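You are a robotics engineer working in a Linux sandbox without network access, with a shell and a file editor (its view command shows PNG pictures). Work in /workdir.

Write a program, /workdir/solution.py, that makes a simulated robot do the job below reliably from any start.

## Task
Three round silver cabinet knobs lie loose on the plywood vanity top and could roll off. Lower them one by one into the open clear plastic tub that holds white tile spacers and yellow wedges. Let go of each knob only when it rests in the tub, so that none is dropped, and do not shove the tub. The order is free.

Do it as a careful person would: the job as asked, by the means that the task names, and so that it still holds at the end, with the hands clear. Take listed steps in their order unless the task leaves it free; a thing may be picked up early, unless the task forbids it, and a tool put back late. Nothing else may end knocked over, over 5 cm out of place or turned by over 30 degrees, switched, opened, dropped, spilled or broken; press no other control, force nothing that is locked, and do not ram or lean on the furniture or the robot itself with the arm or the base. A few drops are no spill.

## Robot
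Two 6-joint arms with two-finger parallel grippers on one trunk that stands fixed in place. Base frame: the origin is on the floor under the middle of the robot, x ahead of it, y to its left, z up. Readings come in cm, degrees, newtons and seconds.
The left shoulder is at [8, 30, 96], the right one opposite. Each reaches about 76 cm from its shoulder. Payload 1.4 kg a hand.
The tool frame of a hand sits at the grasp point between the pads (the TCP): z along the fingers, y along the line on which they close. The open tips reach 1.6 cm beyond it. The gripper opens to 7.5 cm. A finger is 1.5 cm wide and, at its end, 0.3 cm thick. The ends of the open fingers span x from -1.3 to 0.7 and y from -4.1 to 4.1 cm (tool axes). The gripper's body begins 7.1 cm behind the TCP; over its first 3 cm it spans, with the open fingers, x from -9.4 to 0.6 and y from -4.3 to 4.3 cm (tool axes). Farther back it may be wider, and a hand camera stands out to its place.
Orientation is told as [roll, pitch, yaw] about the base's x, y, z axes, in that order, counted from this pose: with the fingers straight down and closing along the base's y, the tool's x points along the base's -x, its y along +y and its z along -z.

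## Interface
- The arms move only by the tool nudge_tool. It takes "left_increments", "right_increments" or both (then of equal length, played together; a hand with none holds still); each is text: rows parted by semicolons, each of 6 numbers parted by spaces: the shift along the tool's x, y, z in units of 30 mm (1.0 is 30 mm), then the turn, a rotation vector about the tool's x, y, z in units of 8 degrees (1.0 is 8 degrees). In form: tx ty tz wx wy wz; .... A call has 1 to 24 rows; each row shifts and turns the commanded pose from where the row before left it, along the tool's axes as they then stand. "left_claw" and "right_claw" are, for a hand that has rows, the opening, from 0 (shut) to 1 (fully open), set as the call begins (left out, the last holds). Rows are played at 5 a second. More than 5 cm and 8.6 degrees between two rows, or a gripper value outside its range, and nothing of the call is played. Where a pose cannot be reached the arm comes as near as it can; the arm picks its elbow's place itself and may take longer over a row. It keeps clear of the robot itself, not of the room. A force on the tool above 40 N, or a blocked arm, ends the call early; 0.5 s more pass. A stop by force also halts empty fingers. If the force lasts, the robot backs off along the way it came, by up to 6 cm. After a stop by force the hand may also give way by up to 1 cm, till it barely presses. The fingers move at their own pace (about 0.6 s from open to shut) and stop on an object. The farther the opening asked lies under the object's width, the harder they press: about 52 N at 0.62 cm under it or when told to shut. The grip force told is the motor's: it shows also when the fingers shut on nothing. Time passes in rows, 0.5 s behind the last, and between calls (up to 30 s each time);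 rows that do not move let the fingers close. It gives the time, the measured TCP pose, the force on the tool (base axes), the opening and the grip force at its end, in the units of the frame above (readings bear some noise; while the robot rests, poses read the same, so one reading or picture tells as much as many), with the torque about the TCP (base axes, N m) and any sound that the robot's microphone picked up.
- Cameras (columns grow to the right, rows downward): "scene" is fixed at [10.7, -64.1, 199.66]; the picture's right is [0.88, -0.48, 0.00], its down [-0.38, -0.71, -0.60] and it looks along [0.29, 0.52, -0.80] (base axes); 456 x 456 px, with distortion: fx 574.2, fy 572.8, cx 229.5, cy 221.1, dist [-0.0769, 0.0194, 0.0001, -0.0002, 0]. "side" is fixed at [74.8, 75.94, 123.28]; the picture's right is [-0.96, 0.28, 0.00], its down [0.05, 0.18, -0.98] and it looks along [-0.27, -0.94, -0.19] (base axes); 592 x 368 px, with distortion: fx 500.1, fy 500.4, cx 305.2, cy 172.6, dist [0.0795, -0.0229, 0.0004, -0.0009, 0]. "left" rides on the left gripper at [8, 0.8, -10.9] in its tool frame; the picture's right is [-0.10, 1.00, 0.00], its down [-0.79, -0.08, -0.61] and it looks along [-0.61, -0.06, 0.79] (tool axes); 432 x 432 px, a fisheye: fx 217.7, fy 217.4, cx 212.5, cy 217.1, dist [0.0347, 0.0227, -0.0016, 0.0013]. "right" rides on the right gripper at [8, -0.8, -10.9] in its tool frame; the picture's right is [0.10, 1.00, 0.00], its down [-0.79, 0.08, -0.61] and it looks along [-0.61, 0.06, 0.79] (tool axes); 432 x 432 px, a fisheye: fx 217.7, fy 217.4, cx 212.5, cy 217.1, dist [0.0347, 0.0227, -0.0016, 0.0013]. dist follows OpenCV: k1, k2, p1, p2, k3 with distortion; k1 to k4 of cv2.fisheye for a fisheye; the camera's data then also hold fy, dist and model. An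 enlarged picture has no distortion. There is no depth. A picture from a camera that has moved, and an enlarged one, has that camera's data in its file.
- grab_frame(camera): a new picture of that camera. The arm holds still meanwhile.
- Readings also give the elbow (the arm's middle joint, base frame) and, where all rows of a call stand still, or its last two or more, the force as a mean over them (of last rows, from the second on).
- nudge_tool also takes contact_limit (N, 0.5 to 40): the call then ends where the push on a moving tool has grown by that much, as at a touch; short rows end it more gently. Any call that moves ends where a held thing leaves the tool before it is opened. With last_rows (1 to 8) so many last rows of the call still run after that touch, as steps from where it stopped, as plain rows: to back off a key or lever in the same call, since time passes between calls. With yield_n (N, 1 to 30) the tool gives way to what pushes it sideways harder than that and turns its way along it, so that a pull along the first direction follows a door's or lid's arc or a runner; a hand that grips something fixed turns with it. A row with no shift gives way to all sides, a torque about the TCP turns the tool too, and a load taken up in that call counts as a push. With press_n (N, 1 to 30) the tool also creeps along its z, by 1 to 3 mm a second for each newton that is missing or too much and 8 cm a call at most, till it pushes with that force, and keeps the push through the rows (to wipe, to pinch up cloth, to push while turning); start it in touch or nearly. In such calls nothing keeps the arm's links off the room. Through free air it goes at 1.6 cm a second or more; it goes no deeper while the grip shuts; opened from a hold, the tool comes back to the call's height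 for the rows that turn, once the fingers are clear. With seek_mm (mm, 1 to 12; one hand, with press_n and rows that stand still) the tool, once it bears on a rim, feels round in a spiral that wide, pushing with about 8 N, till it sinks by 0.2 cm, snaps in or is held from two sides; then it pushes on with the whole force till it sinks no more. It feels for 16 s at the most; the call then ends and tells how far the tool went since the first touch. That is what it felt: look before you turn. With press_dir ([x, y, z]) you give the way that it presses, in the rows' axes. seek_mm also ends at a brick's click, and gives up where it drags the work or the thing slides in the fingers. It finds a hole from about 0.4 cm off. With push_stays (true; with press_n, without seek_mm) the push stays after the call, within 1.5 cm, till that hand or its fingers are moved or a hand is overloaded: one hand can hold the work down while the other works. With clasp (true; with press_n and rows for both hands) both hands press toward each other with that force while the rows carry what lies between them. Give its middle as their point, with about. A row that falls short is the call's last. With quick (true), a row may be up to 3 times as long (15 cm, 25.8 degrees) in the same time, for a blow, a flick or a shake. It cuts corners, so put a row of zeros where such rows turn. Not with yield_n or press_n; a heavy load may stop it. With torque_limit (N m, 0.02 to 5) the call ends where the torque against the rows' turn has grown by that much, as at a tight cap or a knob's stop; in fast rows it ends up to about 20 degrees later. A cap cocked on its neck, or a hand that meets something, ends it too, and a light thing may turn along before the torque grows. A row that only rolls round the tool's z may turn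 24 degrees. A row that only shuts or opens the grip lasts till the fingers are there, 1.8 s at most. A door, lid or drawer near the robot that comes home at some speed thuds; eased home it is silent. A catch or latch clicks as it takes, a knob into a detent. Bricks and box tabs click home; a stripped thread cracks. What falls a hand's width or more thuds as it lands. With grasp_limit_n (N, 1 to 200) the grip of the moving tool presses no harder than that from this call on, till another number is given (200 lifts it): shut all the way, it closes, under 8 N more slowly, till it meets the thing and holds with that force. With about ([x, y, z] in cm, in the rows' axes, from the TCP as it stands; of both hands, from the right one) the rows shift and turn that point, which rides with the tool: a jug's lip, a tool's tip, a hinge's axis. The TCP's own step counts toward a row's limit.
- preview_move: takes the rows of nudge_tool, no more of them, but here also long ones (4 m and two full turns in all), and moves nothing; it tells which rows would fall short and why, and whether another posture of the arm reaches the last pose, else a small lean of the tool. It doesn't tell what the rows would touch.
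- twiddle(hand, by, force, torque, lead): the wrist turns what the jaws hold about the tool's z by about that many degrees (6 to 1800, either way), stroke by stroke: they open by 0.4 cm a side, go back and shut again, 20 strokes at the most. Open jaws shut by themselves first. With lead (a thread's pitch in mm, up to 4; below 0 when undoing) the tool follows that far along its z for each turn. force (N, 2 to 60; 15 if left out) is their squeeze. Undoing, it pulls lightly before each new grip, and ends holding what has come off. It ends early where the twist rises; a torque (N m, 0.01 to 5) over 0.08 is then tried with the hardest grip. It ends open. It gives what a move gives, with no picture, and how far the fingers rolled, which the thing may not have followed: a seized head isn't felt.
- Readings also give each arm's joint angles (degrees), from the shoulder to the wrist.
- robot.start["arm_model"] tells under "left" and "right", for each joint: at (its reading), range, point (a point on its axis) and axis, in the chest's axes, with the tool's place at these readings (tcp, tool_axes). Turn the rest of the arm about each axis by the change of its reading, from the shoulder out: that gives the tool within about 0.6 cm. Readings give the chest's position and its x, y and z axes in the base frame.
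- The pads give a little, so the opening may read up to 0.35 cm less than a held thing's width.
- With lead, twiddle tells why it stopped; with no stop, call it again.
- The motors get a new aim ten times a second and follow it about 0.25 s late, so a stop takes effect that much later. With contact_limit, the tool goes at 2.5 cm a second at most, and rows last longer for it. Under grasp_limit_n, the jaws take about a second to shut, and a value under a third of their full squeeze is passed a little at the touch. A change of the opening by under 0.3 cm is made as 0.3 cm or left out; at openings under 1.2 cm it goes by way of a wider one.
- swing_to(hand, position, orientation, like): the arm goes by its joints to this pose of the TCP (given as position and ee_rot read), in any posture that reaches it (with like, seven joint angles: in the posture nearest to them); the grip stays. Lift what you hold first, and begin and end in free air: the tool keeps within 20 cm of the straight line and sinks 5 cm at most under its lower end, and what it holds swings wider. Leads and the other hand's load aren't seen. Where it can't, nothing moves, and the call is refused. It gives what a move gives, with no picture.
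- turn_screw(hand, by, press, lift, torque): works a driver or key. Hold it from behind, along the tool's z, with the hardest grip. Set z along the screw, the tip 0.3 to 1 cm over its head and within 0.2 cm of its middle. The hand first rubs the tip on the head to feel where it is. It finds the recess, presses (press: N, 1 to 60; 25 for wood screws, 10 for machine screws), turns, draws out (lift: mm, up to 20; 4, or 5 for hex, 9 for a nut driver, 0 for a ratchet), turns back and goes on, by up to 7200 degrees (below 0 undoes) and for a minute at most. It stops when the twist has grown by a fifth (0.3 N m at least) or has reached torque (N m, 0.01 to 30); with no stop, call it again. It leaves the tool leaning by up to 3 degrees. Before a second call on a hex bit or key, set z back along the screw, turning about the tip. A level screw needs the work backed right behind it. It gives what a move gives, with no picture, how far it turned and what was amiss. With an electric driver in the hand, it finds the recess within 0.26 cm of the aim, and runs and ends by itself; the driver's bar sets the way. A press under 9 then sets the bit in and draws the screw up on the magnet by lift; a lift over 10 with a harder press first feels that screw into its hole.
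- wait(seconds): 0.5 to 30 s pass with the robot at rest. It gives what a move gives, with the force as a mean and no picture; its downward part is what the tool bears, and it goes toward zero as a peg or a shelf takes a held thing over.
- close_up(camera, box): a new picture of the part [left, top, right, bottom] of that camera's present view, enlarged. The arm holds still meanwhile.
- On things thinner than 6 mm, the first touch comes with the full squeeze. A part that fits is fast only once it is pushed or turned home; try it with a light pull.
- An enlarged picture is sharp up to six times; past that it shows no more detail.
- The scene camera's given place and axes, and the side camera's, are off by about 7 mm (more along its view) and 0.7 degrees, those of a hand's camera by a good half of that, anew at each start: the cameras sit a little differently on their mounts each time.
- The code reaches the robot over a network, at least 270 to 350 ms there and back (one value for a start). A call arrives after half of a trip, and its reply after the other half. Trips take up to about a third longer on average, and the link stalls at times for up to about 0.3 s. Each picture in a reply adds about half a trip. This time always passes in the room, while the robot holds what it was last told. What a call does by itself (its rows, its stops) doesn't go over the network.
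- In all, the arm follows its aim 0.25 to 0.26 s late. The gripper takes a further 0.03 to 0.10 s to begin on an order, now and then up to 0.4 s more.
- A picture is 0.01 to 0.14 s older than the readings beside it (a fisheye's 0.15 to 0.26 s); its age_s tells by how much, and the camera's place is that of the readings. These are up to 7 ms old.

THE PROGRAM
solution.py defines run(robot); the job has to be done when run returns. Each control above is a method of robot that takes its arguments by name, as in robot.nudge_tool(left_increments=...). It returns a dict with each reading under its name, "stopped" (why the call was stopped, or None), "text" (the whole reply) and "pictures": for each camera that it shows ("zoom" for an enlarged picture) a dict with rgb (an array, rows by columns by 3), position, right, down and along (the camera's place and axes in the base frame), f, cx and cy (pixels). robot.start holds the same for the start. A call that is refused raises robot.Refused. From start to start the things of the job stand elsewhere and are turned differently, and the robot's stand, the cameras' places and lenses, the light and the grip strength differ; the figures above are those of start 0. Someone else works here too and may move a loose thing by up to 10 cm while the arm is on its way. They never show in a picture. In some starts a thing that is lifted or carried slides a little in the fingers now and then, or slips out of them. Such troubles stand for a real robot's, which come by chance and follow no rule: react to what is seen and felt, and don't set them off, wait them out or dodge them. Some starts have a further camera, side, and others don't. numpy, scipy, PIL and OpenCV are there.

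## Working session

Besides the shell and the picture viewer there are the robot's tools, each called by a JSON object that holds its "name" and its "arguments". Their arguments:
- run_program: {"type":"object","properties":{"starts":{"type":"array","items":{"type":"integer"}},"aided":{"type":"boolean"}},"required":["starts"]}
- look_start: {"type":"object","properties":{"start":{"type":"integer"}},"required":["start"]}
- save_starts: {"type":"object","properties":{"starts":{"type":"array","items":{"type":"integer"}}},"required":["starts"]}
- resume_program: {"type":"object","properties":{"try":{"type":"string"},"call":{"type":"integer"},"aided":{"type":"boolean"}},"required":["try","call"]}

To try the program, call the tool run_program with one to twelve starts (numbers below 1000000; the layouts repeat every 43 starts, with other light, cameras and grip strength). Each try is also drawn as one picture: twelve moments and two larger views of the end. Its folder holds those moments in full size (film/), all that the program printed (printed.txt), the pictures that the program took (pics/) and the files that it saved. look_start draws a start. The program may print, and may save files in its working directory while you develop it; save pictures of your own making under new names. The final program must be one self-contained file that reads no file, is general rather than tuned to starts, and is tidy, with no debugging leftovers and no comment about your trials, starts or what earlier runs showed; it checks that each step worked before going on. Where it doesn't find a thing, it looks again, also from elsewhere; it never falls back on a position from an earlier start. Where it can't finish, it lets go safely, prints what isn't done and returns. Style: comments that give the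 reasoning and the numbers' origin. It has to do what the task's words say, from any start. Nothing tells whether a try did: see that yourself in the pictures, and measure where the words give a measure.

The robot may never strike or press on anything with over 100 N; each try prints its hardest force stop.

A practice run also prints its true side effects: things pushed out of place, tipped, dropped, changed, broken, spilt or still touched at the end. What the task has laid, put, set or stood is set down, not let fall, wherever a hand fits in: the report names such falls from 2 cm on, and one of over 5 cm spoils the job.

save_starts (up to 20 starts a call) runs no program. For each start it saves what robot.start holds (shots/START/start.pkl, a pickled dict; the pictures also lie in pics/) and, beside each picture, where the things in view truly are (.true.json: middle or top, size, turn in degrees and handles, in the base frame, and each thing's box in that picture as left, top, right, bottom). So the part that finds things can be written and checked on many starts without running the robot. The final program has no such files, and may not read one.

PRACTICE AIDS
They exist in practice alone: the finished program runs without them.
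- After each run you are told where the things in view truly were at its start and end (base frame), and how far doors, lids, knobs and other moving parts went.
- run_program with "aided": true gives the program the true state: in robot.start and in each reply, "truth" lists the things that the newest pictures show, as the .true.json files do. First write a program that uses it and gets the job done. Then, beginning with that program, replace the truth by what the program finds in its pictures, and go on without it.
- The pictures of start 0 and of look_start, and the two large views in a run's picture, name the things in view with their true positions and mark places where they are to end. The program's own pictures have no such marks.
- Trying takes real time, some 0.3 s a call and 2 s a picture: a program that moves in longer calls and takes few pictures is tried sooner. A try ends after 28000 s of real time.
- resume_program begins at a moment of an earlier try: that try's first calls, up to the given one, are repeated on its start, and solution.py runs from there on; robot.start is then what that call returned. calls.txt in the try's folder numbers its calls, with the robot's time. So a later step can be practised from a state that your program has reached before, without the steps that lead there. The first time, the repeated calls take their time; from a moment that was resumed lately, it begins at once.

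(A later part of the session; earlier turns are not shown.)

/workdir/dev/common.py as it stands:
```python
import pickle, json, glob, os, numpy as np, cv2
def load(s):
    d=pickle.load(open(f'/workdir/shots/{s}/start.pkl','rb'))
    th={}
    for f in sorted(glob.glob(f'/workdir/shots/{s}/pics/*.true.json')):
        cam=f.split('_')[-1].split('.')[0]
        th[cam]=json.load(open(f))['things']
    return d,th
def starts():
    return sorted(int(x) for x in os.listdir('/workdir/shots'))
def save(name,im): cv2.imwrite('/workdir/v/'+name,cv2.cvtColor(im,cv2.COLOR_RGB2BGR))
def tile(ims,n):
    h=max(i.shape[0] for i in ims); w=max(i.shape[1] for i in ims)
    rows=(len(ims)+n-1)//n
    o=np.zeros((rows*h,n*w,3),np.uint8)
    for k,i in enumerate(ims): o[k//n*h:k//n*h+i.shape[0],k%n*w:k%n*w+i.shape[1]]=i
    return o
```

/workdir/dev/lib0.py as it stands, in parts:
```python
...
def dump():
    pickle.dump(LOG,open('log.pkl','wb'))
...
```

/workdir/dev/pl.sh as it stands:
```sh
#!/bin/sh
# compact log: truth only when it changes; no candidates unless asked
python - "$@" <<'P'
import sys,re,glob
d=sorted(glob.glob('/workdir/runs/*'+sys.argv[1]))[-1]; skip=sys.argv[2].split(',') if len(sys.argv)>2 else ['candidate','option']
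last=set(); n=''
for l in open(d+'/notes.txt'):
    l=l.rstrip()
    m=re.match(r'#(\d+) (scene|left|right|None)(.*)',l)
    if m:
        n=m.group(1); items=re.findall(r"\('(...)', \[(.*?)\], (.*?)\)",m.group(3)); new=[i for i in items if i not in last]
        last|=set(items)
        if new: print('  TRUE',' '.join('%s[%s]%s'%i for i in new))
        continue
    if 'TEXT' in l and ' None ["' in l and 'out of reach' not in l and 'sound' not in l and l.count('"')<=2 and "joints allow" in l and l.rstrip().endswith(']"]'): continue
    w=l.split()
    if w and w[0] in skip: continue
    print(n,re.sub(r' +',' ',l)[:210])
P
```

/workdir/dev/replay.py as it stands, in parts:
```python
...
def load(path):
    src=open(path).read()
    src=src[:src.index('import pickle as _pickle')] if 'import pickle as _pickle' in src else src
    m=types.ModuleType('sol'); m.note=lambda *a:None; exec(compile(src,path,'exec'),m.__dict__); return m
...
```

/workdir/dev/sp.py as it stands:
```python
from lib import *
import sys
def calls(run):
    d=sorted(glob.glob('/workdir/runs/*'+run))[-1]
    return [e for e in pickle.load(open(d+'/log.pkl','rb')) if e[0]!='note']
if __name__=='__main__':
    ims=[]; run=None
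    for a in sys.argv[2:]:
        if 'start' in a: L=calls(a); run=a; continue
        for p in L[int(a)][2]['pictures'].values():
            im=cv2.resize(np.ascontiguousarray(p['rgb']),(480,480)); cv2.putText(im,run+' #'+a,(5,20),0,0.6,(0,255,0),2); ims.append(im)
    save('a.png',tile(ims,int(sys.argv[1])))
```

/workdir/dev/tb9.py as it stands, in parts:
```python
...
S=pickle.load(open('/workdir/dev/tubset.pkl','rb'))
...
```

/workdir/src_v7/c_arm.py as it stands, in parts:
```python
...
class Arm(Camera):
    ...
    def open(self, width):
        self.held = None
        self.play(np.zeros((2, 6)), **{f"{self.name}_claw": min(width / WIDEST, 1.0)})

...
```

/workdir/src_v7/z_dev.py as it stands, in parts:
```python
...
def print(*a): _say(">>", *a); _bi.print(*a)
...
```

{"name": "run_program", "arguments": {"starts": [132,134,93,98,103,104,108,154], "aided": true}}

```text
start 132: the program ran to its end; ended at 338 s after 189 calls; force stops 0; side effects: none; picture: runs/051_start132/film.png
truly, at the start (base frame, cm): cabinet knob middle [55.8, 34.2, 90.8], turned 157.0 degrees; clear plastic tub middle [59.2, 7.9, 93.5], turned 57.0 degrees; cabinet knob middle [42.8, 0.5, 90.8], turned 61.0 degrees; cabinet knob middle [43.0, 9.7, 90.8], turned 39.0 degrees; construction screw middle [45.9, -14.5, 90.4], turned -88.0 degrees; construction screw middle [45.9, -14.5, 91.2], turned 92.0 degrees; construction screw middle [45.9, -14.5, 92.0], turned -88.0 degrees; construction screw middle [45.9, -14.5, 92.8], turned 91.0 degrees; construction screw middle [47.0, -15.1, 90.4], turned 92.0 degrees; construction screw middle [47.0, -15.1, 91.2], turned -88.0 degrees; construction screw middle [45.9, -14.5, 93.6], turned -88.0 degrees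; construction screw middle [47.0, -15.1, 92.0], turned 92.0 degrees; construction screw middle [47.0, -15.1, 92.8], turned -88.0 degrees; construction screw middle [47.0, -15.1, 93.6], turned 91.0 degrees; bit holder middle [48.6, -16.5, 94.7], turned -88.0 degrees; construction screw middle [48.0, -14.4, 90.4], turned -89.0 degrees
truly, at the end (base frame, cm): cabinet knob middle [57.3, 8.3, 93.6], turned 125.0 degrees; clear plastic tub middle [59.2, 7.9, 93.5], turned 57.0 degrees; cabinet knob middle [60.8, 10.2, 93.9], turned 57.0 degrees; cabinet knob middle [62.2, 4.8, 93.7], turned 41.0 degrees
truly, parts that move: screw box lid turns from 0 (shut) to 168 (open) degrees: -0 at the start, -0 to -0 on the way, -0 at the end
3 of 3 knobs were set down in the tub.

start 134: the program ran to its end; ended at 397 s after 226 calls; force stops 0; side effects: none; picture: runs/051_start134/film.png
truly, at the start (base frame, cm): cabinet knob middle [41.7, 18.3, 90.8], turned 120.0 degrees; clear plastic tub middle [61.0, 1.3, 93.5], turned 163.0 degrees; cabinet knob middle [47.6, -1.6, 90.8], turned 155.0 degrees; cabinet knob middle [45.5, 24.5, 90.8], turned 164.0 degrees; construction screw middle [45.9, -14.5, 90.4], turned -88.0 degrees; construction screw middle [45.9, -14.5, 91.2], turned 92.0 degrees; construction screw middle [45.9, -14.5, 92.0], turned -88.0 degrees; construction screw middle [45.9, -14.5, 92.8], turned 91.0 degrees; construction screw middle [47.0, -15.1, 90.4], turned 92.0 degrees; construction screw middle [47.0, -15.1, 91.2], turned -88.0 degrees; construction screw middle [45.9, -14.5, 93.6], turned -88.0 degrees; construction screw middle [47.0, -15.1, 92.0], turned 92.0 degrees; construction screw middle [47.0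, -15.1, 92.8], turned -88.0 degrees; construction screw middle [47.0, -15.1, 93.6], turned 91.0 degrees; bit holder middle [48.6, -16.5, 94.7], turned -88.0 degrees; construction screw middle [48.0, -14.4, 90.4], turned -89.0 degrees
truly, at the end (base frame, cm): cabinet knob middle [60.7, -0.2, 93.6], turned 120.0 degrees; clear plastic tub middle [61.0, 1.3, 93.5], turned 163.0 degrees; cabinet knob middle [62.4, 3.4, 93.7], turned 155.0 degrees; cabinet knob middle [64.2, -2.0, 94.0], turned 166.0 degrees
truly, parts that move: screw box lid turns from 0 (shut) to 168 (open) degrees: -0 at the start, -0 to -0 on the way, -0 at the end
Setback: the knob is not where it was.
Setback: a knob slipped out of the fingers.
Setback: a knob slipped out of the fingers.
3 of 3 knobs were set down in the tub.

start 93: the program ran to its end; ended at 276 s after 172 calls; force stops 0; side effects: none; picture: runs/051_start93/film.png
truly, at the start (base frame, cm): cabinet knob middle [53.6, 18.9, 90.8], turned 24.0 degrees; clear plastic tub middle [65.4, 9.4, 93.5], turned -175.0 degrees; cabinet knob middle [59.5, -4.7, 90.8], turned 55.0 degrees; cabinet knob middle [54.0, 2.8, 90.8], turned 103.0 degrees; construction screw middle [50.9, -14.5, 90.4], turned -88.0 degrees; construction screw middle [50.9, -14.5, 91.2], turned 92.0 degrees; construction screw middle [52.0, -15.1, 90.4], turned 92.0 degrees; construction screw middle [50.9, -14.5, 92.0], turned -88.0 degrees; construction screw middle [52.0, -15.1, 91.2], turned -88.0 degrees; construction screw middle [50.9, -14.5, 92.8], turned 91.0 degrees; construction screw middle [52.0, -15.1, 92.0], turned 92.0 degrees; construction screw middle [50.9, -14.5, 93.6], turned -88.0 degrees; construction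 screw middle [52.0, -15.1, 92.8], turned -88.0 degrees; construction screw middle [52.0, -15.1, 93.6], turned 91.0 degrees; bit holder middle [53.6, -16.5, 94.7], turned -88.0 degrees; construction screw middle [53.0, -14.4, 90.4], turned -89.0 degrees
truly, at the end (base frame, cm): cabinet knob middle [69.4, 7.4, 94.0], turned 27.0 degrees; clear plastic tub middle [65.4, 9.4, 93.5], turned -175.0 degrees; cabinet knob middle [65.8, 11.9, 93.7], turned 84.0 degrees; cabinet knob middle [65.6, 7.9, 93.7], turned 106.0 degrees
truly, parts that move: screw box lid turns from 0 (shut) to 168 (open) degrees: -0 at the start, -0 to -0 on the way, -0 at the end
3 of 3 knobs were set down in the tub.

start 98: the program ran to its end; ended at 308 s after 191 calls; force stops 0; side effects: none; picture: runs/051_start98/film.png
truly, at the start (base frame, cm): cabinet knob middle [51.5, 21.9, 90.8], turned 110.0 degrees; clear plastic tub middle [60.3, 1.4, 93.5], turned 112.0 degrees; cabinet knob middle [41.1, -14.1, 90.8], turned 107.0 degrees; cabinet knob middle [44.0, -2.0, 90.8], turned 133.0 degrees; construction screw middle [45.9, -19.5, 90.4], turned -88.0 degrees; construction screw middle [45.9, -19.5, 91.2], turned 92.0 degrees; construction screw middle [45.9, -19.5, 92.0], turned -88.0 degrees; construction screw middle [45.9, -19.5, 92.8], turned 91.0 degrees; construction screw middle [45.9, -19.5, 93.6], turned -88.0 degrees; construction screw middle [47.0, -20.1, 90.4], turned 92.0 degrees; construction screw middle [47.0, -20.1, 91.2], turned -88.0 degrees; construction screw middle [47.0, -20.1, 92.0], turned 92.0 degrees; construction screw middle [47.0, -20.1, 92.8], turned -88.0 degrees; construction screw middle [47.0, -20.1, 93.6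], turned 91.0 degrees; construction screw middle [48.0, -19.4, 90.4], turned -89.0 degrees; construction screw middle [48.0, -19.4, 91.2], turned 92.0 degrees
truly, at the end (base frame, cm): cabinet knob middle [63.1, 3.3, 93.7], turned 129.0 degrees; clear plastic tub middle [60.3, 1.4, 93.5], turned 111.0 degrees; cabinet knob middle [58.8, -1.5, 93.8], turned 103.0 degrees; cabinet knob middle [59.5, 3.4, 93.8], turned 127.0 degrees; construction screw middle [45.9, -19.5, 93.6], turned -88.0 degrees; construction screw middle [45.9, -19.5, 92.8], turned 91.0 degrees; construction screw middle [45.9, -19.5, 92.0], turned -88.0 degrees; construction screw middle [47.0, -20.1, 93.6], turned 91.0 degrees; bit holder middle [48.6, -21.5, 94.7], turned -88.0 degrees; construction screw middle [45.9, -19.5, 91.2], turned 92.0 degrees; construction screw middle [47.0, -20.1, 92.8], turned -88.0 degrees; construction screw middle [45.9, -19.5, 90.4], turned -88.0 degrees
truly, parts that move: screw box lid turns from 0 (shut) to 168 (open) degrees: -0 at the start, -0 to -0 on the way, -0 at the end
Setback: the knob may have been moved.
3 of 3 knobs were set down in the tub.

start 103: the program ran to its end; ended at 295 s after 175 calls; force stops 0; side effects: none; picture: runs/051_start103/film.png
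truly, at the start (base frame, cm): cabinet knob middle [55.5, 14.7, 90.8], turned -26.0 degrees; clear plastic tub middle [59.9, -7.0, 93.5], turned 130.0 degrees; cabinet knob middle [44.3, 3.2, 90.8], turned 154.0 degrees; cabinet knob middle [42.9, -2.7, 90.8], turned -118.0 degrees; construction screw middle [45.9, -24.5, 90.4], turned -88.0 degrees; construction screw middle [45.9, -24.5, 91.2], turned 92.0 degrees; construction screw middle [45.9, -24.5, 92.0], turned -88.0 degrees; construction screw middle [45.9, -24.5, 92.8], turned 91.0 degrees; construction screw middle [47.0, -25.1, 90.4], turned 92.0 degrees; construction screw middle [45.9, -24.5, 93.6], turned -88.0 degrees; construction screw middle [47.0, -25.1, 91.2], turned -88.0 degrees; construction screw middle [47.0, -25.1, 92.0], turned 92.0 degrees; construction screw middle [47.0, -25.1, 92.8], turned -88.0 degrees; construction screw middle [47.0, -25.1, 93.6], turned 91.0 degrees; construction screw middle [48.0, -24.4, 90.4], turned -89.0 degrees; construction screw middle [48.0, -24.4, 91.2], turned 92.0 degrees
truly, at the end (base frame, cm): cabinet knob middle [59.8, -10.8, 93.9], turned -75.0 degrees; clear plastic tub middle [59.9, -7.0, 93.5], turned 130.0 degrees; cabinet knob middle [59.1, -5.7, 93.7], turned 154.0 degrees; cabinet knob middle [63.5, -5.4, 93.7], turned -118.0 degrees; construction screw middle [45.9, -24.5, 93.6], turned -88.0 degrees; construction screw middle [45.9, -24.5, 92.8], turned 91.0 degrees; construction screw middle [45.9, -24.5, 92.0], turned -88.0 degrees; construction screw middle [45.9, -24.5, 91.2], turned 92.0 degrees; construction screw middle [47.0, -25.1, 93.6], turned 91.0 degrees; construction screw middle [45.9, -24.5, 90.4], turned -88.0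 degrees; construction screw middle [47.0, -25.1, 92.8], turned -88.0 degrees; bit holder middle [48.6, -26.5, 94.7], turned -88.0 degrees; construction screw middle [47.0, -25.1, 91.2], turned -88.0 degrees; construction screw middle [48.0, -24.4, 93.6], turned -89.0 degrees; screw box middle [48.5, -24.7, 98.0], turned -88.0 degrees; construction screw middle [48.0, -24.4, 92.8], turned 92.0 degrees
truly, parts that move: screw box lid turns from 0 (shut) to 168 (open) degrees: -0 at the start, -0 to -0 on the way, -0 at the end
3 of 3 knobs were set down in the tub.

start 104: the program ran to its end; ended at 320 s after 189 calls; force stops 0; side effects: none; picture: runs/051_start104/film.png
truly, at the start (base frame, cm): cabinet knob middle [48.8, 29.8, 90.8], turned 71.0 degrees; clear plastic tub middle [58.9, 2.8, 93.5], turned 111.0 degrees; cabinet knob middle [42.8, -5.6, 90.8], turned 133.0 degrees; cabinet knob middle [44.2, 9.8, 90.8], turned -16.0 degrees; construction screw middle [45.9, -19.5, 90.4], turned -88.0 degrees; construction screw middle [45.9, -19.5, 91.2], turned 92.0 degrees; construction screw middle [45.9, -19.5, 92.0], turned -88.0 degrees; construction screw middle [45.9, -19.5, 92.8], turned 91.0 degrees; construction screw middle [47.0, -20.1, 90.4], turned 92.0 degrees; construction screw middle [45.9, -19.5, 93.6], turned -88.0 degrees; construction screw middle [47.0, -20.1, 91.2], turned -88.0 degrees; construction screw middle [47.0, -20.1, 92.0], turned 92.0 degrees; construction screw middle [47.0, -20.1, 92.8], turned -88.0 degrees; construction screw middle [47.0, -20.1, 93.6], turned 91.0 degrees; construction screw middle [48.0, -19.4, 90.4], turned -89.0 degrees; construction screw middle [48.0, -19.4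, 91.2], turned 92.0 degrees
truly, at the end (base frame, cm): cabinet knob middle [57.4, 0.4, 93.7], turned -9.0 degrees; clear plastic tub middle [58.9, 2.8, 93.5], turned 111.0 degrees; cabinet knob middle [58.2, 5.0, 93.8], turned 133.0 degrees; cabinet knob middle [61.6, 2.7, 93.7], turned -52.0 degrees; construction screw middle [45.9, -19.5, 93.6], turned -88.0 degrees; construction screw middle [45.9, -19.5, 92.8], turned 91.0 degrees; bit holder middle [48.6, -21.5, 94.7], turned -88.0 degrees; construction screw middle [45.9, -19.5, 91.2], turned 92.0 degrees; construction screw middle [47.0, -20.1, 91.2], turned -88.0 degrees; screw box middle [48.5, -19.7, 98.0], turned -88.0 degrees; construction screw middle [48.0, -19.4, 93.6], turned -89.0 degrees; screw box lid middle [48.5, -19.7, 107.3], turned to -0.0 degrees (shut 0.0, open 168.0); construction screw middle [50.0, -19.3, 93.6], turned -88.0 degrees; construction screw middle [51.1, -19.9, 93.6], turned 92.0 degrees; construction screw middle [51.1, -19.9, 92.8], turned -88.0 degrees
truly, parts that move: screw box lid turns from 0 (shut) to 168 (open) degrees: -0 at the start, -0 to -0 on the way, -0 at the end; left chest top drawer slides from 0 (shut) to 412 (open) mm: 0 at the start, 0 to 0 on the way, 0 at the end
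3 of 3 knobs were set down in the tub.

start 108: the program ran to its end; ended at 367 s after 225 calls; force stops 0; side effects: none; picture: runs/051_start108/film.png
truly, at the start (base frame, cm): cabinet knob middle [60.3, 19.9, 90.8], turned 38.0 degrees; clear plastic tub middle [63.8, 1.7, 93.5], turned 107.0 degrees; cabinet knob middle [61.0, -12.1, 90.8], turned 22.0 degrees; cabinet knob middle [46.8, -6.1, 90.8], turned -173.0 degrees; construction screw middle [50.9, -24.5, 92.8], turned 91.0 degrees; construction screw middle [52.0, -25.1, 92.0], turned 92.0 degrees; construction screw middle [52.0, -25.1, 92.8], turned -88.0 degrees; construction screw middle [52.0, -25.1, 93.6], turned 91.0 degrees; construction screw middle [53.0, -24.4, 90.4], turned -89.0 degrees; construction screw middle [53.0, -24.4, 91.2], turned 92.0 degrees; construction screw middle [53.0, -24.4, 92.8], turned 92.0 degrees; construction screw middle [53.0, -24.4, 93.6], turned -89.0 degrees; bit holder middle [53.6, -26.5, 94.7], turned -88.0 degrees; construction screw middle [54.0, -25.0, 90.4], turned 92.0 degrees; construction screw middle [54.0, -25.0, 91.2], turned -88.0 degrees; construction screw middle [54.0, -25.0, 92.0], turned 92.0 degrees
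truly, at the end (base frame, cm): cabinet knob middle [62.1, 0.1, 93.6], turned -18.0 degrees; clear plastic tub middle [63.8, 1.7, 93.5], turned 107.0 degrees; cabinet knob middle [62.6, 3.0, 93.7], turned 37.0 degrees; cabinet knob middle [67.3, 2.4, 92.6], turned 171.0 degrees; construction screw middle [50.9, -24.5, 92.8], turned 91.0 degrees; construction screw middle [52.0, -25.1, 93.6], turned 91.0 degrees; construction screw middle [52.0, -25.1, 92.8], turned -88.0 degrees; construction screw middle [52.0, -25.1, 92.0], turned 92.0 degrees; construction screw middle [52.0, -25.1, 90.4], turned 92.0 degrees; bit holder middle [53.6, -26.5, 94.7], turned -88.0 degrees
truly, parts that move: screw box lid turns from 0 (shut) to 168 (open) degrees: -0 at the start, -0 to -0 on the way, -0 at the end
Setback: the knob did not come to rest on the wedges.
3 of 3 knobs were set down in the tub.

start 154: the program ran to its end; ended at 436 s after 271 calls; force stops 0; side effects: none; picture: runs/051_start154/film.png
truly, at the start (base frame, cm): cabinet knob middle [56.0, 26.3, 90.8], turned -86.0 degrees; clear plastic tub middle [59.3, 0.3, 93.5], turned -170.0 degrees; cabinet knob middle [46.5, 6.1, 90.8], turned 119.0 degrees; cabinet knob middle [53.6, 20.0, 90.8], turned 10.0 degrees; construction screw middle [45.9, -14.5, 90.4], turned -88.0 degrees; construction screw middle [45.9, -14.5, 91.2], turned 92.0 degrees; construction screw middle [45.9, -14.5, 92.0], turned -88.0 degrees; construction screw middle [45.9, -14.5, 92.8], turned 91.0 degrees; construction screw middle [47.0, -15.1, 90.4], turned 92.0 degrees; construction screw middle [47.0, -15.1, 91.2], turned -88.0 degrees; construction screw middle [45.9, -14.5, 93.6],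 turned -88.0 degrees; construction screw middle [47.0, -15.1, 92.0], turned 92.0 degrees; construction screw middle [47.0, -15.1, 92.8], turned -88.0 degrees; construction screw middle [47.0, -15.1, 93.6], turned 91.0 degrees; bit holder middle [48.6, -16.5, 94.7], turned -88.0 degrees; construction screw middle [48.0, -14.4, 90.4], turned -89.0 degrees
truly, at the end (base frame, cm): cabinet knob middle [58.9, -0.7, 93.6], turned -143.0 degrees; clear plastic tub middle [59.3, 0.3, 93.5], turned -170.0 degrees; cabinet knob middle [60.5, 2.6, 93.8], turned 134.0 degrees; cabinet knob middle [62.7, -1.4, 93.9], turned 13.0 degrees
truly, parts that move: left chest top drawer slides from 0 (shut) to 412 (open) mm: 0 at the start, 0 to 0 on the way, 0 at the end; screw box lid turns from 0 (shut) to 168 (open) degrees: -0 at the start, -0 to -0 on the way, -0 at the end
Setback: the knob is not where it was.
3 of 3 knobs were set down in the tub.
```

```bash
cd /workdir && python dev/c2.py | grep -A1 '^051'; dev/pl.sh 051_start108 candidate,via,sight,learnt,pick,ways,held,shut,rim,box | cut -c1-170 | sed -n 1,150p
```

```text
051_start103 end wedge 11 spacer 5 [-2.8 2.5 4.3]7 [1.5 -0.2 4.1]7 [-1.1 -3.8 4.1]8
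       plan -3.0 2.4 true -2.6 2.5 t19 gap -0.3 w0 s0 | plan -0.8 -3.2 true -0.9 -3.2 t8 gap -0.1 w11 s5 | plan 1.5 -0.0 true 1.4 -0.0 t2 gap 0.0 w11 s5
051_start104 end wedge 0 spacer 0 [-1.7 2.3 4.1]7 [2.3 -0.1 4.2]7 [-1.1 -2.5 4.1]7
       plan -0.8 -2.4 true -0.9 -2.2 t11 gap -0.0 w0 s0 | plan 2.2 -0.0 true 2.2 0.1 t6 gap -0.0 w0 s0 | plan -1.5 2.4 true -1.4 2.5 t8 gap -0.3 w0 s0
051_start108 end wedge 3 spacer 3 [-1.0 2.1 4.0]7 [1.6 0.8 4.1]7 [-0.4 -3.6 3.0]58
       plan 1.5 -0.0 true 1.6 0.1 t21 gap -0.1 w0 s0 | plan -0.8 -3.2 true -0.7 -3.1 t23 gap 0.3 w3 s3 | plan -2.2 2.4 true -0.9 2.1 t27 gap -0.3 w3 s3
051_start132 end wedge 10 spacer 0 [-0.7 1.8 4.0]6 [2.8 -0.1 4.3]7 [-1.0 -4.2 4.1]6
       plan 3.0 -0.0 true 2.9 -0.0 t15 gap -0.3 w0 s0 | plan -0.8 -4.0 true -0.9 -3.8 t9 gap -0.1 w10 s0 | plan -0.8 1.6 true -0.8 1.8 t8 gap -0.1 w10 s0
051_start134 end wedge 0 spacer 0 [-0.2 1.5 4.0]3 [-0.7 -2.4 4.1]7 [-4.0 2.2 4.4]7
       plan 0.0 1.6 true 0.0 1.6 t10 gap 0.1 w0 s0 | plan -0.8 -2.4 true -0.7 -2.4 t10 gap -0.2 w0 s0 | plan -3.8 2.4 true -3.7 2.2 t21 gap 0.1 w0 s0
051_start154 end wedge 0 spacer 0 [0.6 0.9 4.0]6 [-1.6 -2.1 4.2]7 [-3.1 2.3 4.3]7
       plan -3.0 2.4 true -3.1 2.3 t17 gap 0.1 w0 s0 | plan -1.5 -2.4 true -1.6 -2.1 t8 gap -0.2 w0 s0 | plan 0.8 0.8 true 0.7 0.9 t2 gap -0.1 w0 s0
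051_start93 end wedge 0 spacer 0 [-3.8 2.3 4.4]7 [-0.6 -2.5 4.1]7 [-0.1 1.5 4.1]2
       plan 0.0 1.6 true 0.1 1.5 t7 gap -0.0 w0 s0 | plan -0.8 -2.4 true -0.6 -2.6 t5 gap -0.1 w0 s0 | plan -3.8 2.4 true -3.6 2.2 t18 gap 0.0 w0 s0
051_start98 end wedge 0 spacer 0 [0.8 -3.3 4.1]5 [-2.2 2.4 4.2]7 [2.2 0.0 4.2]7
       plan 2.2 -0.0 true 2.1 0.1 t5 gap -0.1 w0 s0 | plan 0.8 -3.2 true 0.8 -3.1 t16 gap -0.2 w0 s0 | plan -2.2 2.4 true -2.1 2.4 t13 gap -0.3 w0 s0
  TRUE cab[60.3, 19.9, 90.8]0 cle[63.8, 1.7, 93.5]107.0 cab[61.0, -12.1, 90.8]0 cab[46.8, -6.1, 90.8]0
1  mount left True [ 0.9 0.05 -0.49]
5  mount right True [ 0.01 0.35 -0.15]
11  tub scene <[64.53 1.83 89.6 ] yaw108 ax[0. 0.]> 0.68
20  task <[ 61.8 -11.96 89.6 ] yaw-0 ax[ 0. -0.]> right None [-0.75 -2.4 3.07] 0 68.85
20  task <[61.08 19.97 89.6 ] yaw0 ax[0. 0.]> left None [-3. 2.4 3.26] 0 65.40
20  task <[47.74 -6.14 89.6 ] yaw-0 ax[ 0. -0.]> right None [ 2.25 -0. 3.21] 0 67.08
  TRUE cab[60.9, -12.2, 92.5]1
42  drop [ 2.25 -0. 3.21] <[63.93 4.01 93.36] h29 t52.0> <[ 63.82 3.94 100.94] h29 t58.7> 0.17
  TRUE cab[55.1, -0.4, 102.3]25
47  tub sight <[65.06 2.14 89.32] yaw107 ax[0.3 0.2]> 0.71 <[64.53 1.83 89.6 ] yaw108 ax[0. 0.]> <[ 56.51 0.09 101.23] h29 t58.2> 1.50
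47  drop [ 1.5 -0. 3.12] <[64.19 3.29 93.29] h19 t53.5> <[ 64.08 3.22 100.97] h20 t60.1> 0.27
  TRUE cab[63.2, 3.1, 102.1]27
50  tub sight <[64.35 1.72 89.67] yaw108 ax[-0.5 0. ]> 0.70 <[64.53 1.83 89.6 ] yaw107 ax[0. 0.]> <[ 64.03 3.24 101.25] h20 t59.7> 0.89
50  drop [ 1.5 -0. 3.12] <[64.17 3.28 93.26] h19 t52.0> <[ 64.06 3.21 100.94] h20 t58.6> 0.40
  TRUE cab[63.2, 3.1, 99.2]23
53  tub sight <[64.53 1.77 89.59] yaw107 ax[0.5 0.1]> 0.73 <[64.53 1.83 89.6 ] yaw108 ax[0. 0.]> <[64.15 3.27 98.27] h19 t55.9> 0.00
  TRUE cab[63.2, 3.2, 96.7]21
55  tub sight <[64.49 1.78 89.63] yaw107 ax[ 0.1 -0. ]> 0.71 <[64.53 1.83 89.6 ] yaw107 ax[0. 0.]> <[64.05 3.35 95.85] h19 t53.8> 0.00
56  lower [64.08 3.41 95.81] [ 0.21 -0. 0.11] 2.51 0.00
56  lower [63.96 3.33 94.99] [0.32 0.07 0.1 ] 1.70 -0.06
56  lower [63.99 3.32 94.92] [ 0.28 0.07 -0.41] 1.64 0.00
56  lower [64.05 3.36 94.25] [ 0.19 0.01 -0.28] 0.98 0.05
56  lower [63.96 3.32 93.41] [0.27 0.04 0.24] 0.14 0.00
56  lower [64.01 3.34 93.47] [ 0.22 0.02 -0.03] 0.20 0.03
56  lower [63.97 3.3 93.39] [ 0.25 0.05 -0.14] 0.12 0.00
56  lower [63.99 3.34 93.22] [ 0.22 0.01 -0.17] -0.05 0.03
56  lower [64.02 3.34 93.11] [ 0.18 0. -0.26] -0.16 0.05
56  lower [64.03 3.33 93.13] [ 0.16 0.01 -0.48] -0.14 0.06
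56  lower [64.08 3.41 93.14] [ 0.1 -0.07 -0.69] -0.13 0.14
  TRUE cab[63.4, 3.0, 93.7]7
70  stowed <[64.27 3.5 93.05] yaw16 ax[-18.5 -6.4]> <[64.13 3.29 92.61] yaw0 ax[ 1.1 -6.5]> 0.56
71  look 0
77  tub scene <[64.55 1.86 89.6 ] yaw108 ax[0. 0.]> 0.57
77  stayed 36.69 0.00
85  task <[61.08 19.97 89.6 ] yaw-0 ax[ 0. -0.]> left None [-3. 2.4 3.26] 0 65.38
85  task <[47.75 -6.14 89.6 ] yaw-0 ax[ 0. -0.]> right None [ 0. -3.2 2.97] 0 69.76
  TRUE cab[46.9, -6.1, 92.3]1
106  drop [ 0. -3.2 2.97] <[67.76 2.8 93.18] h9 t62.5> <[ 67.65 2.73 101.01] h10 t68.6> 0.04
  TRUE cab[57.8, 1.6, 102.3]29
111  tub sight <[65.47 1.11 89.29] yaw107 ax[0.3 1.1]> 0.70 <[64.53 1.83 89.6 ] yaw107 ax[0. 0.]> <[ 59.78 1.4 101.2 ] h9 t68.7> 1.50
111  drop [-0.75 -3.2 3.07] <[67.99 2.09 93.26] h19 t61.0> <[ 67.87 2.02 100.99] h19 t67.4> -0.06
  TRUE cab[66.7, 1.8, 101.9]27
113  tub sight <[64.27 1.99 89.72] yaw107 ax[-0.3 -0.5]> 0.53 <[64.53 1.83 89.6 ] yaw107 ax[0. 0.]> <[ 67.5 2.05 101.16] h19 t67.3> 0.91
113  drop [-0.75 -3.2 3.07] <[67.99 2.1 93.26] h19 t61.0> <[ 67.87 2.03 100.99] h19 t67.4> -0.02
  TRUE cab[67.0, 1.9, 99.3]25
116  tub sight <[64.44 1.82 89.6 ] yaw107 ax[0.1 0.1]> 0.66 <[64.53 1.83 89.6 ] yaw107 ax[0. 0.]> <[67.96 2.14 98.33] h19 t65.0> 0.00
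  TRUE cab[67.0, 1.9, 97.2]23
118  tub sight <[64.51 1.83 89.66] yaw107 ax[ 0.1 -0. ]> 0.66 <[64.53 1.83 89.6 ] yaw107 ax[0. 0.]> <[68.02 2.14 96.31] h19 t63.0> 0.00
119  lower [68.04 2.14 96.25] [ 0.21 -0.16 -0.34] 2.96 0.00
119  lower [67.98 2.1 95.51] [ 0.26 -0.13 -0.59] 2.22 -0.03
119  lower [67.93 2.02 94.57] [ 0.29 -0.06 -0.38] 1.30 -0.05
119  lower [67.95 2.03 93.86] [ 0.25 -0.08 -0.11] 0.61 -0.00
119  lower [67.95 2.02 93.86] [ 0.24 -0.08 -0.31] 0.61 0.00
119  lower [67.96 2.01 93.71] [ 0.22 -0.07 -0.37] 0.46 0.02
119  lower [67.95 2.03 93.71] [ 0.22 -0.09 -0.56] 0.46 0.02
119  lower [67.99 2.05 93.66] [ 0.17 -0.12 -0.72] 0.41 0.07
119  lower [68.02 2.06 93.65] [ 0.14 -0.14 -0.9 ] 0.39 0.10
119  lower [68.05 2.09 93.65] [ 0.09 -0.17 -1.11] 0.40 0.15
119  lower [68.08 2.1 93.58] [ 0.06 -0.19 -1.23] 0.32 0.19
119  lower [68.21 2.16 93.57] [-0.09 -0.25 -1.42] 0.30 0.33
  TRUE cab[62.6, 3.1, 93.7]7 cab[67.3, 2.4, 92.6]58
133  stowed <[68.33 2.21 93.46] yaw-13 ax[-20.2 -6.9]> <[68.18 2.81 94.59] h-158 t70.9> 0.19
134  look 0
142  tub scene <[65.42 2.38 89.6 ] yaw107 ax[0. 0.]> 0.12
142  stayed 35.12 0.00
143  task <[61.08 19.97 89.6 ] yaw0 ax[0. 0.]> left None [-3. 2.4 3.26] 0 65.36
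  TRUE cab[60.0, 20.1, 91.4]0
163  drop [-3. 2.4 3.26] <[63.23 -2.14 93.6 ] h-76 t64.0> <[ 63.07 -2.08 101.13] h-73 t67.9> 0.28
  TRUE cab[59.2, 6.2, 102.0]28
169  tub sight <[64.66 0.55 89.11] yaw104 ax[0.8 0.3]> 0.28 <[64.53 1.83 89.6 ] yaw107 ax[0. 0.]> <[ 60.57 5.73 101.16] h-73 t67.7> 1.50
169  drop [-3. 2.4 3.26] <[62.99 -1.77 93.56] h-76 t64.0> <[ 62.84 -1.71 101.1 ] h-73 t67.9> -0.19
  TRUE cab[61.8, -1.8, 101.5]28
171  tub sight <[64.33 2.22 89.97] yaw103 ax[ 0.9 -0.5]> 0.24 <[64.53 1.83 89.6 ] yaw104 ax[0. 0.]> <[ 62.76 -1.36 101.26] h-73 t67.8> 0.91
171  drop [-3. 2.4 3.26] <[62.99 -1.77 93.56] h-76 t64.0> <[ 62.84 -1.71 101.1 ] h-73 t67.9> -0.19
  TRUE cab[62.1, -2.3, 98.5]26
175  tub sight <[64.35 2.18 90.04] yaw103 ax[0.9 0.3]> 0.21 <[64.53 1.83 89.6 ] yaw104 ax[0. 0.]> <[62.98 -1.74 98.28] h-74 t66.2> 0.91
  TRUE cab[62.2, -2.3, 97.1]25
178  tub sight <[64.2 1.98 89.88] yaw103 ax[-0.1 -1.4]> 0.20 <[64.53 1.83 89.6 ] yaw104 ax[0. 0.]> <[62.95 -1.8 96.84] h-74 t65.6> 0.91
179  lower [62.95 -1.8 96.83] [ 0.03 -0.25 -0.63] 3.22 0.00
179  lower [62.91 -1.94 95.58] [ 0.05 -0.11 -0.38] 1.99 0.07
179  lower [63. -1.88 95.25] [-0.06 -0.16 -0.71] 1.66 0.00
179  lower [62.89 -1.91 94.36] [ 0.03 -0.12 -0.38] 0.78 0.01
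179  lower [62.89 -1.91 94.07] [ 0.01 -0.12 -0.35] 0.50 0.00
179  lower [63.02 -1.8 94.09] [-0.12 -0.22 -0.56] 0.51 -0.05
179  lower [63.04 -2.06 94.04] [-0.16 0.04 -0.72] 0.46 0.20
179  lower [63.04 -2.01 94.05] [-0.17 0. -0.93] 0.47 0.16
179  lower [63.05 -2.02 94.01] [-0.18 0.01 -1.09] 0.43 0.17
179  lower [63.03 -2.07 94.04] [-0.18 0.06 -1.32] 0.46 0.22
179 >> Setback: the knob did not come to rest on the wedges.
  TRUE cab[60.7, 18.7, 95.5]5 cab[62.6, 3.0, 93.7]7
195  tub scene <[64.42 1.62 89.6 ] yaw105 ax[0. 0.]> 0.15
195  stayed 41.00 0.06
195  drop [-2.25 2.4 3.17] <[62.83 -1.16 93.45] h-76 t62.5> <[ 62.68 -1.11 101.08] h-73 t66.5> -0.31
  TRUE cab[59.0, 6.0, 101.5]26
  TRUE cab[59.1, 6.0, 101.5]26
199  tub sight <[64.29 3.82 90.28] yaw103 ax[ 1.9 -1.9]> 0.28 <[64.53 1.83 89.6 ] yaw104 ax[0. 0.]> <[ 60.1 6.75 101.11] h-73 t66.4> 1.50
199  drop [-2.25 2.4 3.17] <[62.75 -1.16 93.52] h-76 t65.5> <[ 62.59 -1.11 101.15] h-73 t69.4> -0.91
  TRUE cab[61.7, 0.8, 102.1]28
201  tub sight <[64.64 0.96 89.54] yaw102 ax[-1.4 -0.7]> 0.19 <[64.53 1.83 89.6 ] yaw103 ax[0. 0.]> <[ 62.39 -0.67 101.33] h-73 t69.2> 0.67
201  drop [-2.25 2.4 3.17] <[62.75 -1.16 93.52] h-76 t65.5> <[ 62.59 -1.11 101.15] h-73 t69.4> -0.91
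  TRUE cab[62.1, 0.4, 99.3]27
204  tub sight <[64.58 0.61 89.28] yaw104 ax[-0.9 0.8]> 0.18 <[64.53 1.83 89.6 ] yaw103 ax[0. 0.]> <[62.67 -1.07 98.56] h-74 t67.8> 0.67
  TRUE cab[62.1, 0.3, 97.3]27
206  tub sight <[64.45 0.53 89.23] yaw103 ax[-0.5 1.2]> 0.19 <[64.53 1.83 89.6 ] yaw103 ax[0. 0.]> <[62.68 -1.22 96.51] h-75 t66.8> 0.67
  TRUE cab[62.1, 0.2, 97.3]27
207  lower [62.67 -1.23 96.51] [ 0.15 -0.36 -0.33] 2.57 0.00
207  lower [62.71 -1.36 96.08] [ 0.11 -0.23 -0.75] 2.14 0.07
207  lower [62.68 -1.27 95.15] [ 0.12 -0.31 -0.53] 1.22 0.00
207  lower [62.64 -1.32 94.49] [ 0.15 -0.26 -0.28] 0.56 0.02
207  lower [62.67 -1.31 94.54] [ 0.12 -0.26 -0.53] 0.61 0.00
207  lower [62.66 -1.32 93.9 ] [ 0.12 -0.25 -0.09] -0.04 0.01
207  lower [62.64 -1.3 93.74] [ 0.13 -0.27 -0.13] -0.19 -0.01
207  lower [62.68 -1.38 93.65] [ 0.09 -0.19 -0.24] -0.29 0.08
  TRUE cab[62.1, 0.1, 93.6]7
217  stowed <[62.66 -1.28 93.12] h84 t152.0> <[64.07 -0.97 93.66] h151 t67.1> 0.24
218  look 0
224  tub scene <[64.44 1.63 89.6 ] yaw106 ax[0. 0.]> 0.13
224  stayed 25.19 0.06
225 >> 3 of 3 knobs were set down in the tub.
```

```bash
cd /workdir/dev && python mktub.py | tail -1 && cat >> tb9.py <<'EOF'
    pickle.dump(R,open('/workdir/dev/tb9.pkl','wb'))
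EOF
OMP_NUM_THREADS=1 timeout 550 python tb9.py | head -2; python - <<'EOF'
import sys; sys.path.insert(0,'/workdir/dev')
from lib import *
R=pickle.load(open('/workdir/dev/tb9.pkl','rb')); S=pickle.load(open('/workdir/dev/tubset.pkl','rb'))
for r in sorted(R,key=lambda r:r[1]):
    if r[1]>0.41: break
    s=S[r[0]]; true=s['held']-(np.array(s['trueheld'])-s['true'][0])-[0,0,-0.67]
    print(s['run'],s['n'],len(s['stowed']),'q %.2f'%r[1],'fit err %.1f z %.1f'%(np.linalg.norm(r[3][:2]),r[3][2]),'prior err %.1f'%np.linalg.norm((s['tub'][0]-true)[:2]),'d %.1f tilt %.1f doubt %.1f'%(r[7],r[8],s['doubt']))
EOF
```

```text
897
new 814 803 [0.29 0.65 1.5  2.67]
old 814 785 [0.28 0.62 1.49 2.88]
032_start48 286 2 q 0.15 fit err 0.8 z -1.1 prior err 0.7 d 2.5 tilt 0.8 doubt 0.0
032_start48 276 2 q 0.20 fit err 1.1 z 0.5 prior err 1.0 d 0.4 tilt 1.2 doubt 1.5
051_start108 178 2 q 0.21 fit err 1.9 z -1.0 prior err 0.3 d 1.7 tilt 2.5 doubt 0.9
032_start48 281 2 q 0.21 fit err 0.6 z 0.2 prior err 1.1 d 1.7 tilt 3.0 doubt 1.5
051_start108 201 2 q 0.21 fit err 0.8 z -0.1 prior err 1.5 d 0.7 tilt 1.2 doubt 0.7
051_start108 204 2 q 0.21 fit err 0.4 z -0.4 prior err 1.6 d 1.3 tilt 1.2 doubt 0.7
051_start108 175 2 q 0.22 fit err 0.3 z -0.2 prior err 0.4 d 0.6 tilt 0.9 doubt 0.9
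028_start12 165 2 q 0.22 fit err 0.2 z 0.1 prior err 0.2 d 0.4 tilt 0.6 doubt 0.9
051_start108 206 2 q 0.23 fit err 1.1 z -0.3 prior err 1.6 d 0.5 tilt 1.0 doubt 0.7
051_start108 171 2 q 0.26 fit err 0.4 z -0.2 prior err 0.3 d 0.7 tilt 0.9 doubt 0.9
032_start48 284 2 q 0.27 fit err 0.4 z 0.2 prior err 1.1 d 1.4 tilt 3.1 doubt 1.5
028_start17 159 2 q 0.28 fit err 0.5 z -0.1 prior err 0.6 d 0.4 tilt 0.4 doubt 0.0
032_start57 193 1 q 0.28 fit err 2.7 z 0.1 prior err 3.2 d 0.5 tilt 0.9 doubt 0.0
051_start108 169 2 q 0.30 fit err 0.6 z -0.4 prior err 0.9 d 1.1 tilt 0.4 doubt 1.5
032_start57 184 1 q 0.30 fit err 0.3 z 0.2 prior err 0.6 d 0.4 tilt 0.8 doubt 1.0
028_start17 157 2 q 0.31 fit err 0.3 z 0.2 prior err 0.4 d 0.3 tilt 0.7 doubt 0.0
032_start57 191 1 q 0.33 fit err 2.0 z 0.2 prior err 3.1 d 1.0 tilt 1.1 doubt 0.0
028_start12 168 2 q 0.34 fit err 0.2 z 0.1 prior err 0.3 d 0.1 tilt 0.3 doubt 0.0
028_start12 170 2 q 0.34 fit err 0.2 z 0.1 prior err 0.3 d 0.1 tilt 0.2 doubt 0.0
051_start108 199 2 q 0.34 fit err 2.3 z 0.5 prior err 0.7 d 3.1 tilt 3.8 doubt 1.5
034_start57 237 2 q 0.35 fit err 0.2 z 0.1 prior err 0.1 d 0.5 tilt 0.6 doubt 1.0
036_start47 115 1 q 0.35 fit err 0.4 z 0.4 prior err 0.4 d 0.1 tilt 0.2 doubt 0.0
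051_start104 166 2 q 0.36 fit err 0.2 z 0.1 prior err 0.2 d 0.2 tilt 0.5 doubt 0.0
036_start51 161 2 q 0.36 fit err 0.1 z 0.2 prior err 0.3 d 0.3 tilt 0.1 doubt 0.0
039_start102 167 0 q 0.37 fit err 0.2 z -0.0 prior err 0.3 d 0.3 tilt 0.6 doubt 0.0
026_start5 314 2 q 0.37 fit err 0.9 z -0.2 prior err 0.5 d 1.0 tilt 1.4 doubt 1.0
049_start111 227 2 q 0.38 fit err 0.7 z -0.3 prior err 0.5 d 1.2 tilt 0.9 doubt 0.8
032_start52 155 2 q 0.38 fit err 0.4 z 0.2 prior err 0.1 d 0.6 tilt 0.6 doubt 0.0
032_start57 187 1 q 0.38 fit err 1.7 z 0.3 prior err 2.3 d 0.7 tilt 0.6 doubt 0.2
032_start43 169 2 q 0.38 fit err 0.6 z -0.2 prior err 0.3 d 0.8 tilt 1.0 doubt 0.9
032_start57 105 0 q 0.38 fit err 0.1 z 0.1 prior err 0.4 d 0.4 tilt 0.2 doubt 1.0
036_start47 183 2 q 0.38 fit err 0.4 z -0.0 prior err 0.5 d 0.1 tilt 0.3 doubt 0.0
036_start51 158 2 q 0.39 fit err 0.2 z 0.2 prior err 0.4 d 0.4 tilt 0.7 doubt 0.9
028_start17 152 2 q 0.39 fit err 0.1 z 0.1 prior err 0.3 d 0.3 tilt 0.8 doubt 1.5
049_start65 111 1 q 0.39 fit err 0.7 z 0.1 prior err 0.7 d 0.1 tilt 0.1 doubt 1.0
039_start102 274 2 q 0.40 fit err 0.6 z 0.8 prior err 1.3 d 0.8 tilt 2.2 doubt 0.8
036_start47 178 2 q 0.40 fit err 0.6 z -0.1 prior err 1.1 d 0.6 tilt 0.8 doubt 0.8
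037_start58 115 1 q 0.40 fit err 0.3 z 0.3 prior err 0.4 d 0.1 tilt 0.4 doubt 0.0
028_start13 265 2 q 0.40 fit err 0.4 z -0.0 prior err 0.2 d 0.5 tilt 0.4 doubt 0.9
049_start68 146 2 q 0.40 fit err 0.6 z -0.0 prior err 0.1 d 0.7 tilt 1.7 doubt 1.5
026_start5 319 2 q 0.40 fit err 0.8 z 0.0 prior err 0.6 d 0.3 tilt 0.5 doubt 0.0
027_start8 223 2 q 0.40 fit err 0.1 z 0.0 prior err 0.5 d 0.8 tilt 0.3 doubt 0.0
039_start102 225 1 q 0.40 fit err 0.6 z 0.2 prior err 0.8 d 0.5 tilt 0.4 doubt 0.0
037_start58 162 2 q 0.40 fit err 0.3 z 0.3 prior err 0.2 d 0.6 tilt 1.0 doubt 0.8
036_start47 181 2 q 0.40 fit err 0.5 z -0.1 prior err 0.7 d 0.2 tilt 0.4 doubt 0.0
028_start17 102 1 q 0.41 fit err 0.2 z 0.2 prior err 0.8 d 1.0 tilt 0.2 doubt 0.0
027_start4 339 2 q 0.41 fit err 0.1 z -0.8 prior err 0.2 d 0.2 tilt 0.9 doubt 0.0
032_start52 152 2 q 0.41 fit err 0.3 z 0.7 prior err 0.4 d 0.9 tilt 2.1 doubt 1.1
```

```bash
cd /workdir && python - <<'EOF'
import sys; sys.path.insert(0,'/workdir/dev')
from lib import *
rows=[]
for d in sorted(glob.glob('/workdir/runs/0*')):
    if int(os.path.basename(d)[:3])<36 or not os.path.exists(d+'/log.pkl'): continue
    L=pickle.load(open(d+'/log.pkl','rb')); lower=None; prev=None
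    for e in L[1:]:
        if e[0]=='note':
            if e[1]=='lower': lower=e[2]
            continue
        if e[0]=='nudge_tool':
            for a in ('left','right'):
                if abs(e[1].get(a+'_claw',0)-3.8/7.5)<1e-3:
                    rows.append((lower[1][2],lower[2],lower[3],*(np.array(e[2][a+'_position'])-prev[a+'_position']),os.path.basename(d)))
            prev=e[2]
rows.sort()
for r in rows[:22]: print(np.array(r[:6]),r[6])
A=np.array([r[:6] for r in rows]); print(len(A),np.percentile(A,[5,25,50,75,95],axis=0))
EOF
cd dev; python sp.py 3 051_start108 71 118 133 134 142 224
```

```text
[-1.5  -0.03  0.26 -0.02  0.04 -0.03] 037_start59
[-1.42  0.3   0.33  0.   -0.02 -0.09] 051_start108
[-1.35  0.18  0.21  0.06  0.07  0.11] 038_start97
[-1.32  0.12  0.17 -0.01  0.01 -0.24] 041_start25
[-1.21  0.15  0.16  0.03 -0.03 -0.05] 039_start130
[-1.1  -0.12  0.35 -0.08 -0.12  0.04] 036_start53
[-1.09 -0.34  0.27  0.01 -0.01  0.03] 036_start49
[-1.06 -0.14  0.15  0.07 -0.02 -0.18] 041_start20
[-1.05  0.03  0.16 -0.07  0.   -0.49] 041_start25
[-1.04 -0.38  0.2   0.02  0.   -0.19] 036_start50
[-1.03 -0.11  0.19  0.    0.01 -0.02] 036_start47
[-0.99  0.16  0.29 -0.04  0.   -0.03] 037_start91
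[-0.98 -0.49  0.48 -0.09  0.09 -0.15] 036_start44
[-0.98 -0.29  0.31  0.    0.01 -0.03] 036_start51
[-0.98  0.02  0.31 -0.05 -0.02 -0.11] 039_start129
[-0.98  0.06  0.15 -0.04 -0.03 -0.07] 051_start154
[-0.95 -0.35  0.23 -0.01  0.04 -0.15] 036_start50
[-0.93  0.05  0.23 -0.01 -0.1   0.13] 036_start53
[-0.93 -0.1   0.31  0.04  0.16  0.11] 039_start148
[-0.92 -0.07  0.13  0.08  0.    0.12] 037_start54
[-0.9  -0.2   0.23 -0.04  0.08  0.  ] 039_start99
[-0.89  0.04  0.4   0.03 -0.03  0.14] 038_start97
125 [[-1.08 -0.41  0.08 -0.09 -0.07 -0.19]
 [-0.75 -0.24  0.13 -0.03 -0.02 -0.04]
 [-0.59 -0.12  0.19  0.    0.    0.  ]
 [-0.41 -0.04  0.27  0.02  0.03  0.05]
 [-0.03  0.15  0.38  0.08  0.09  0.16]]
```

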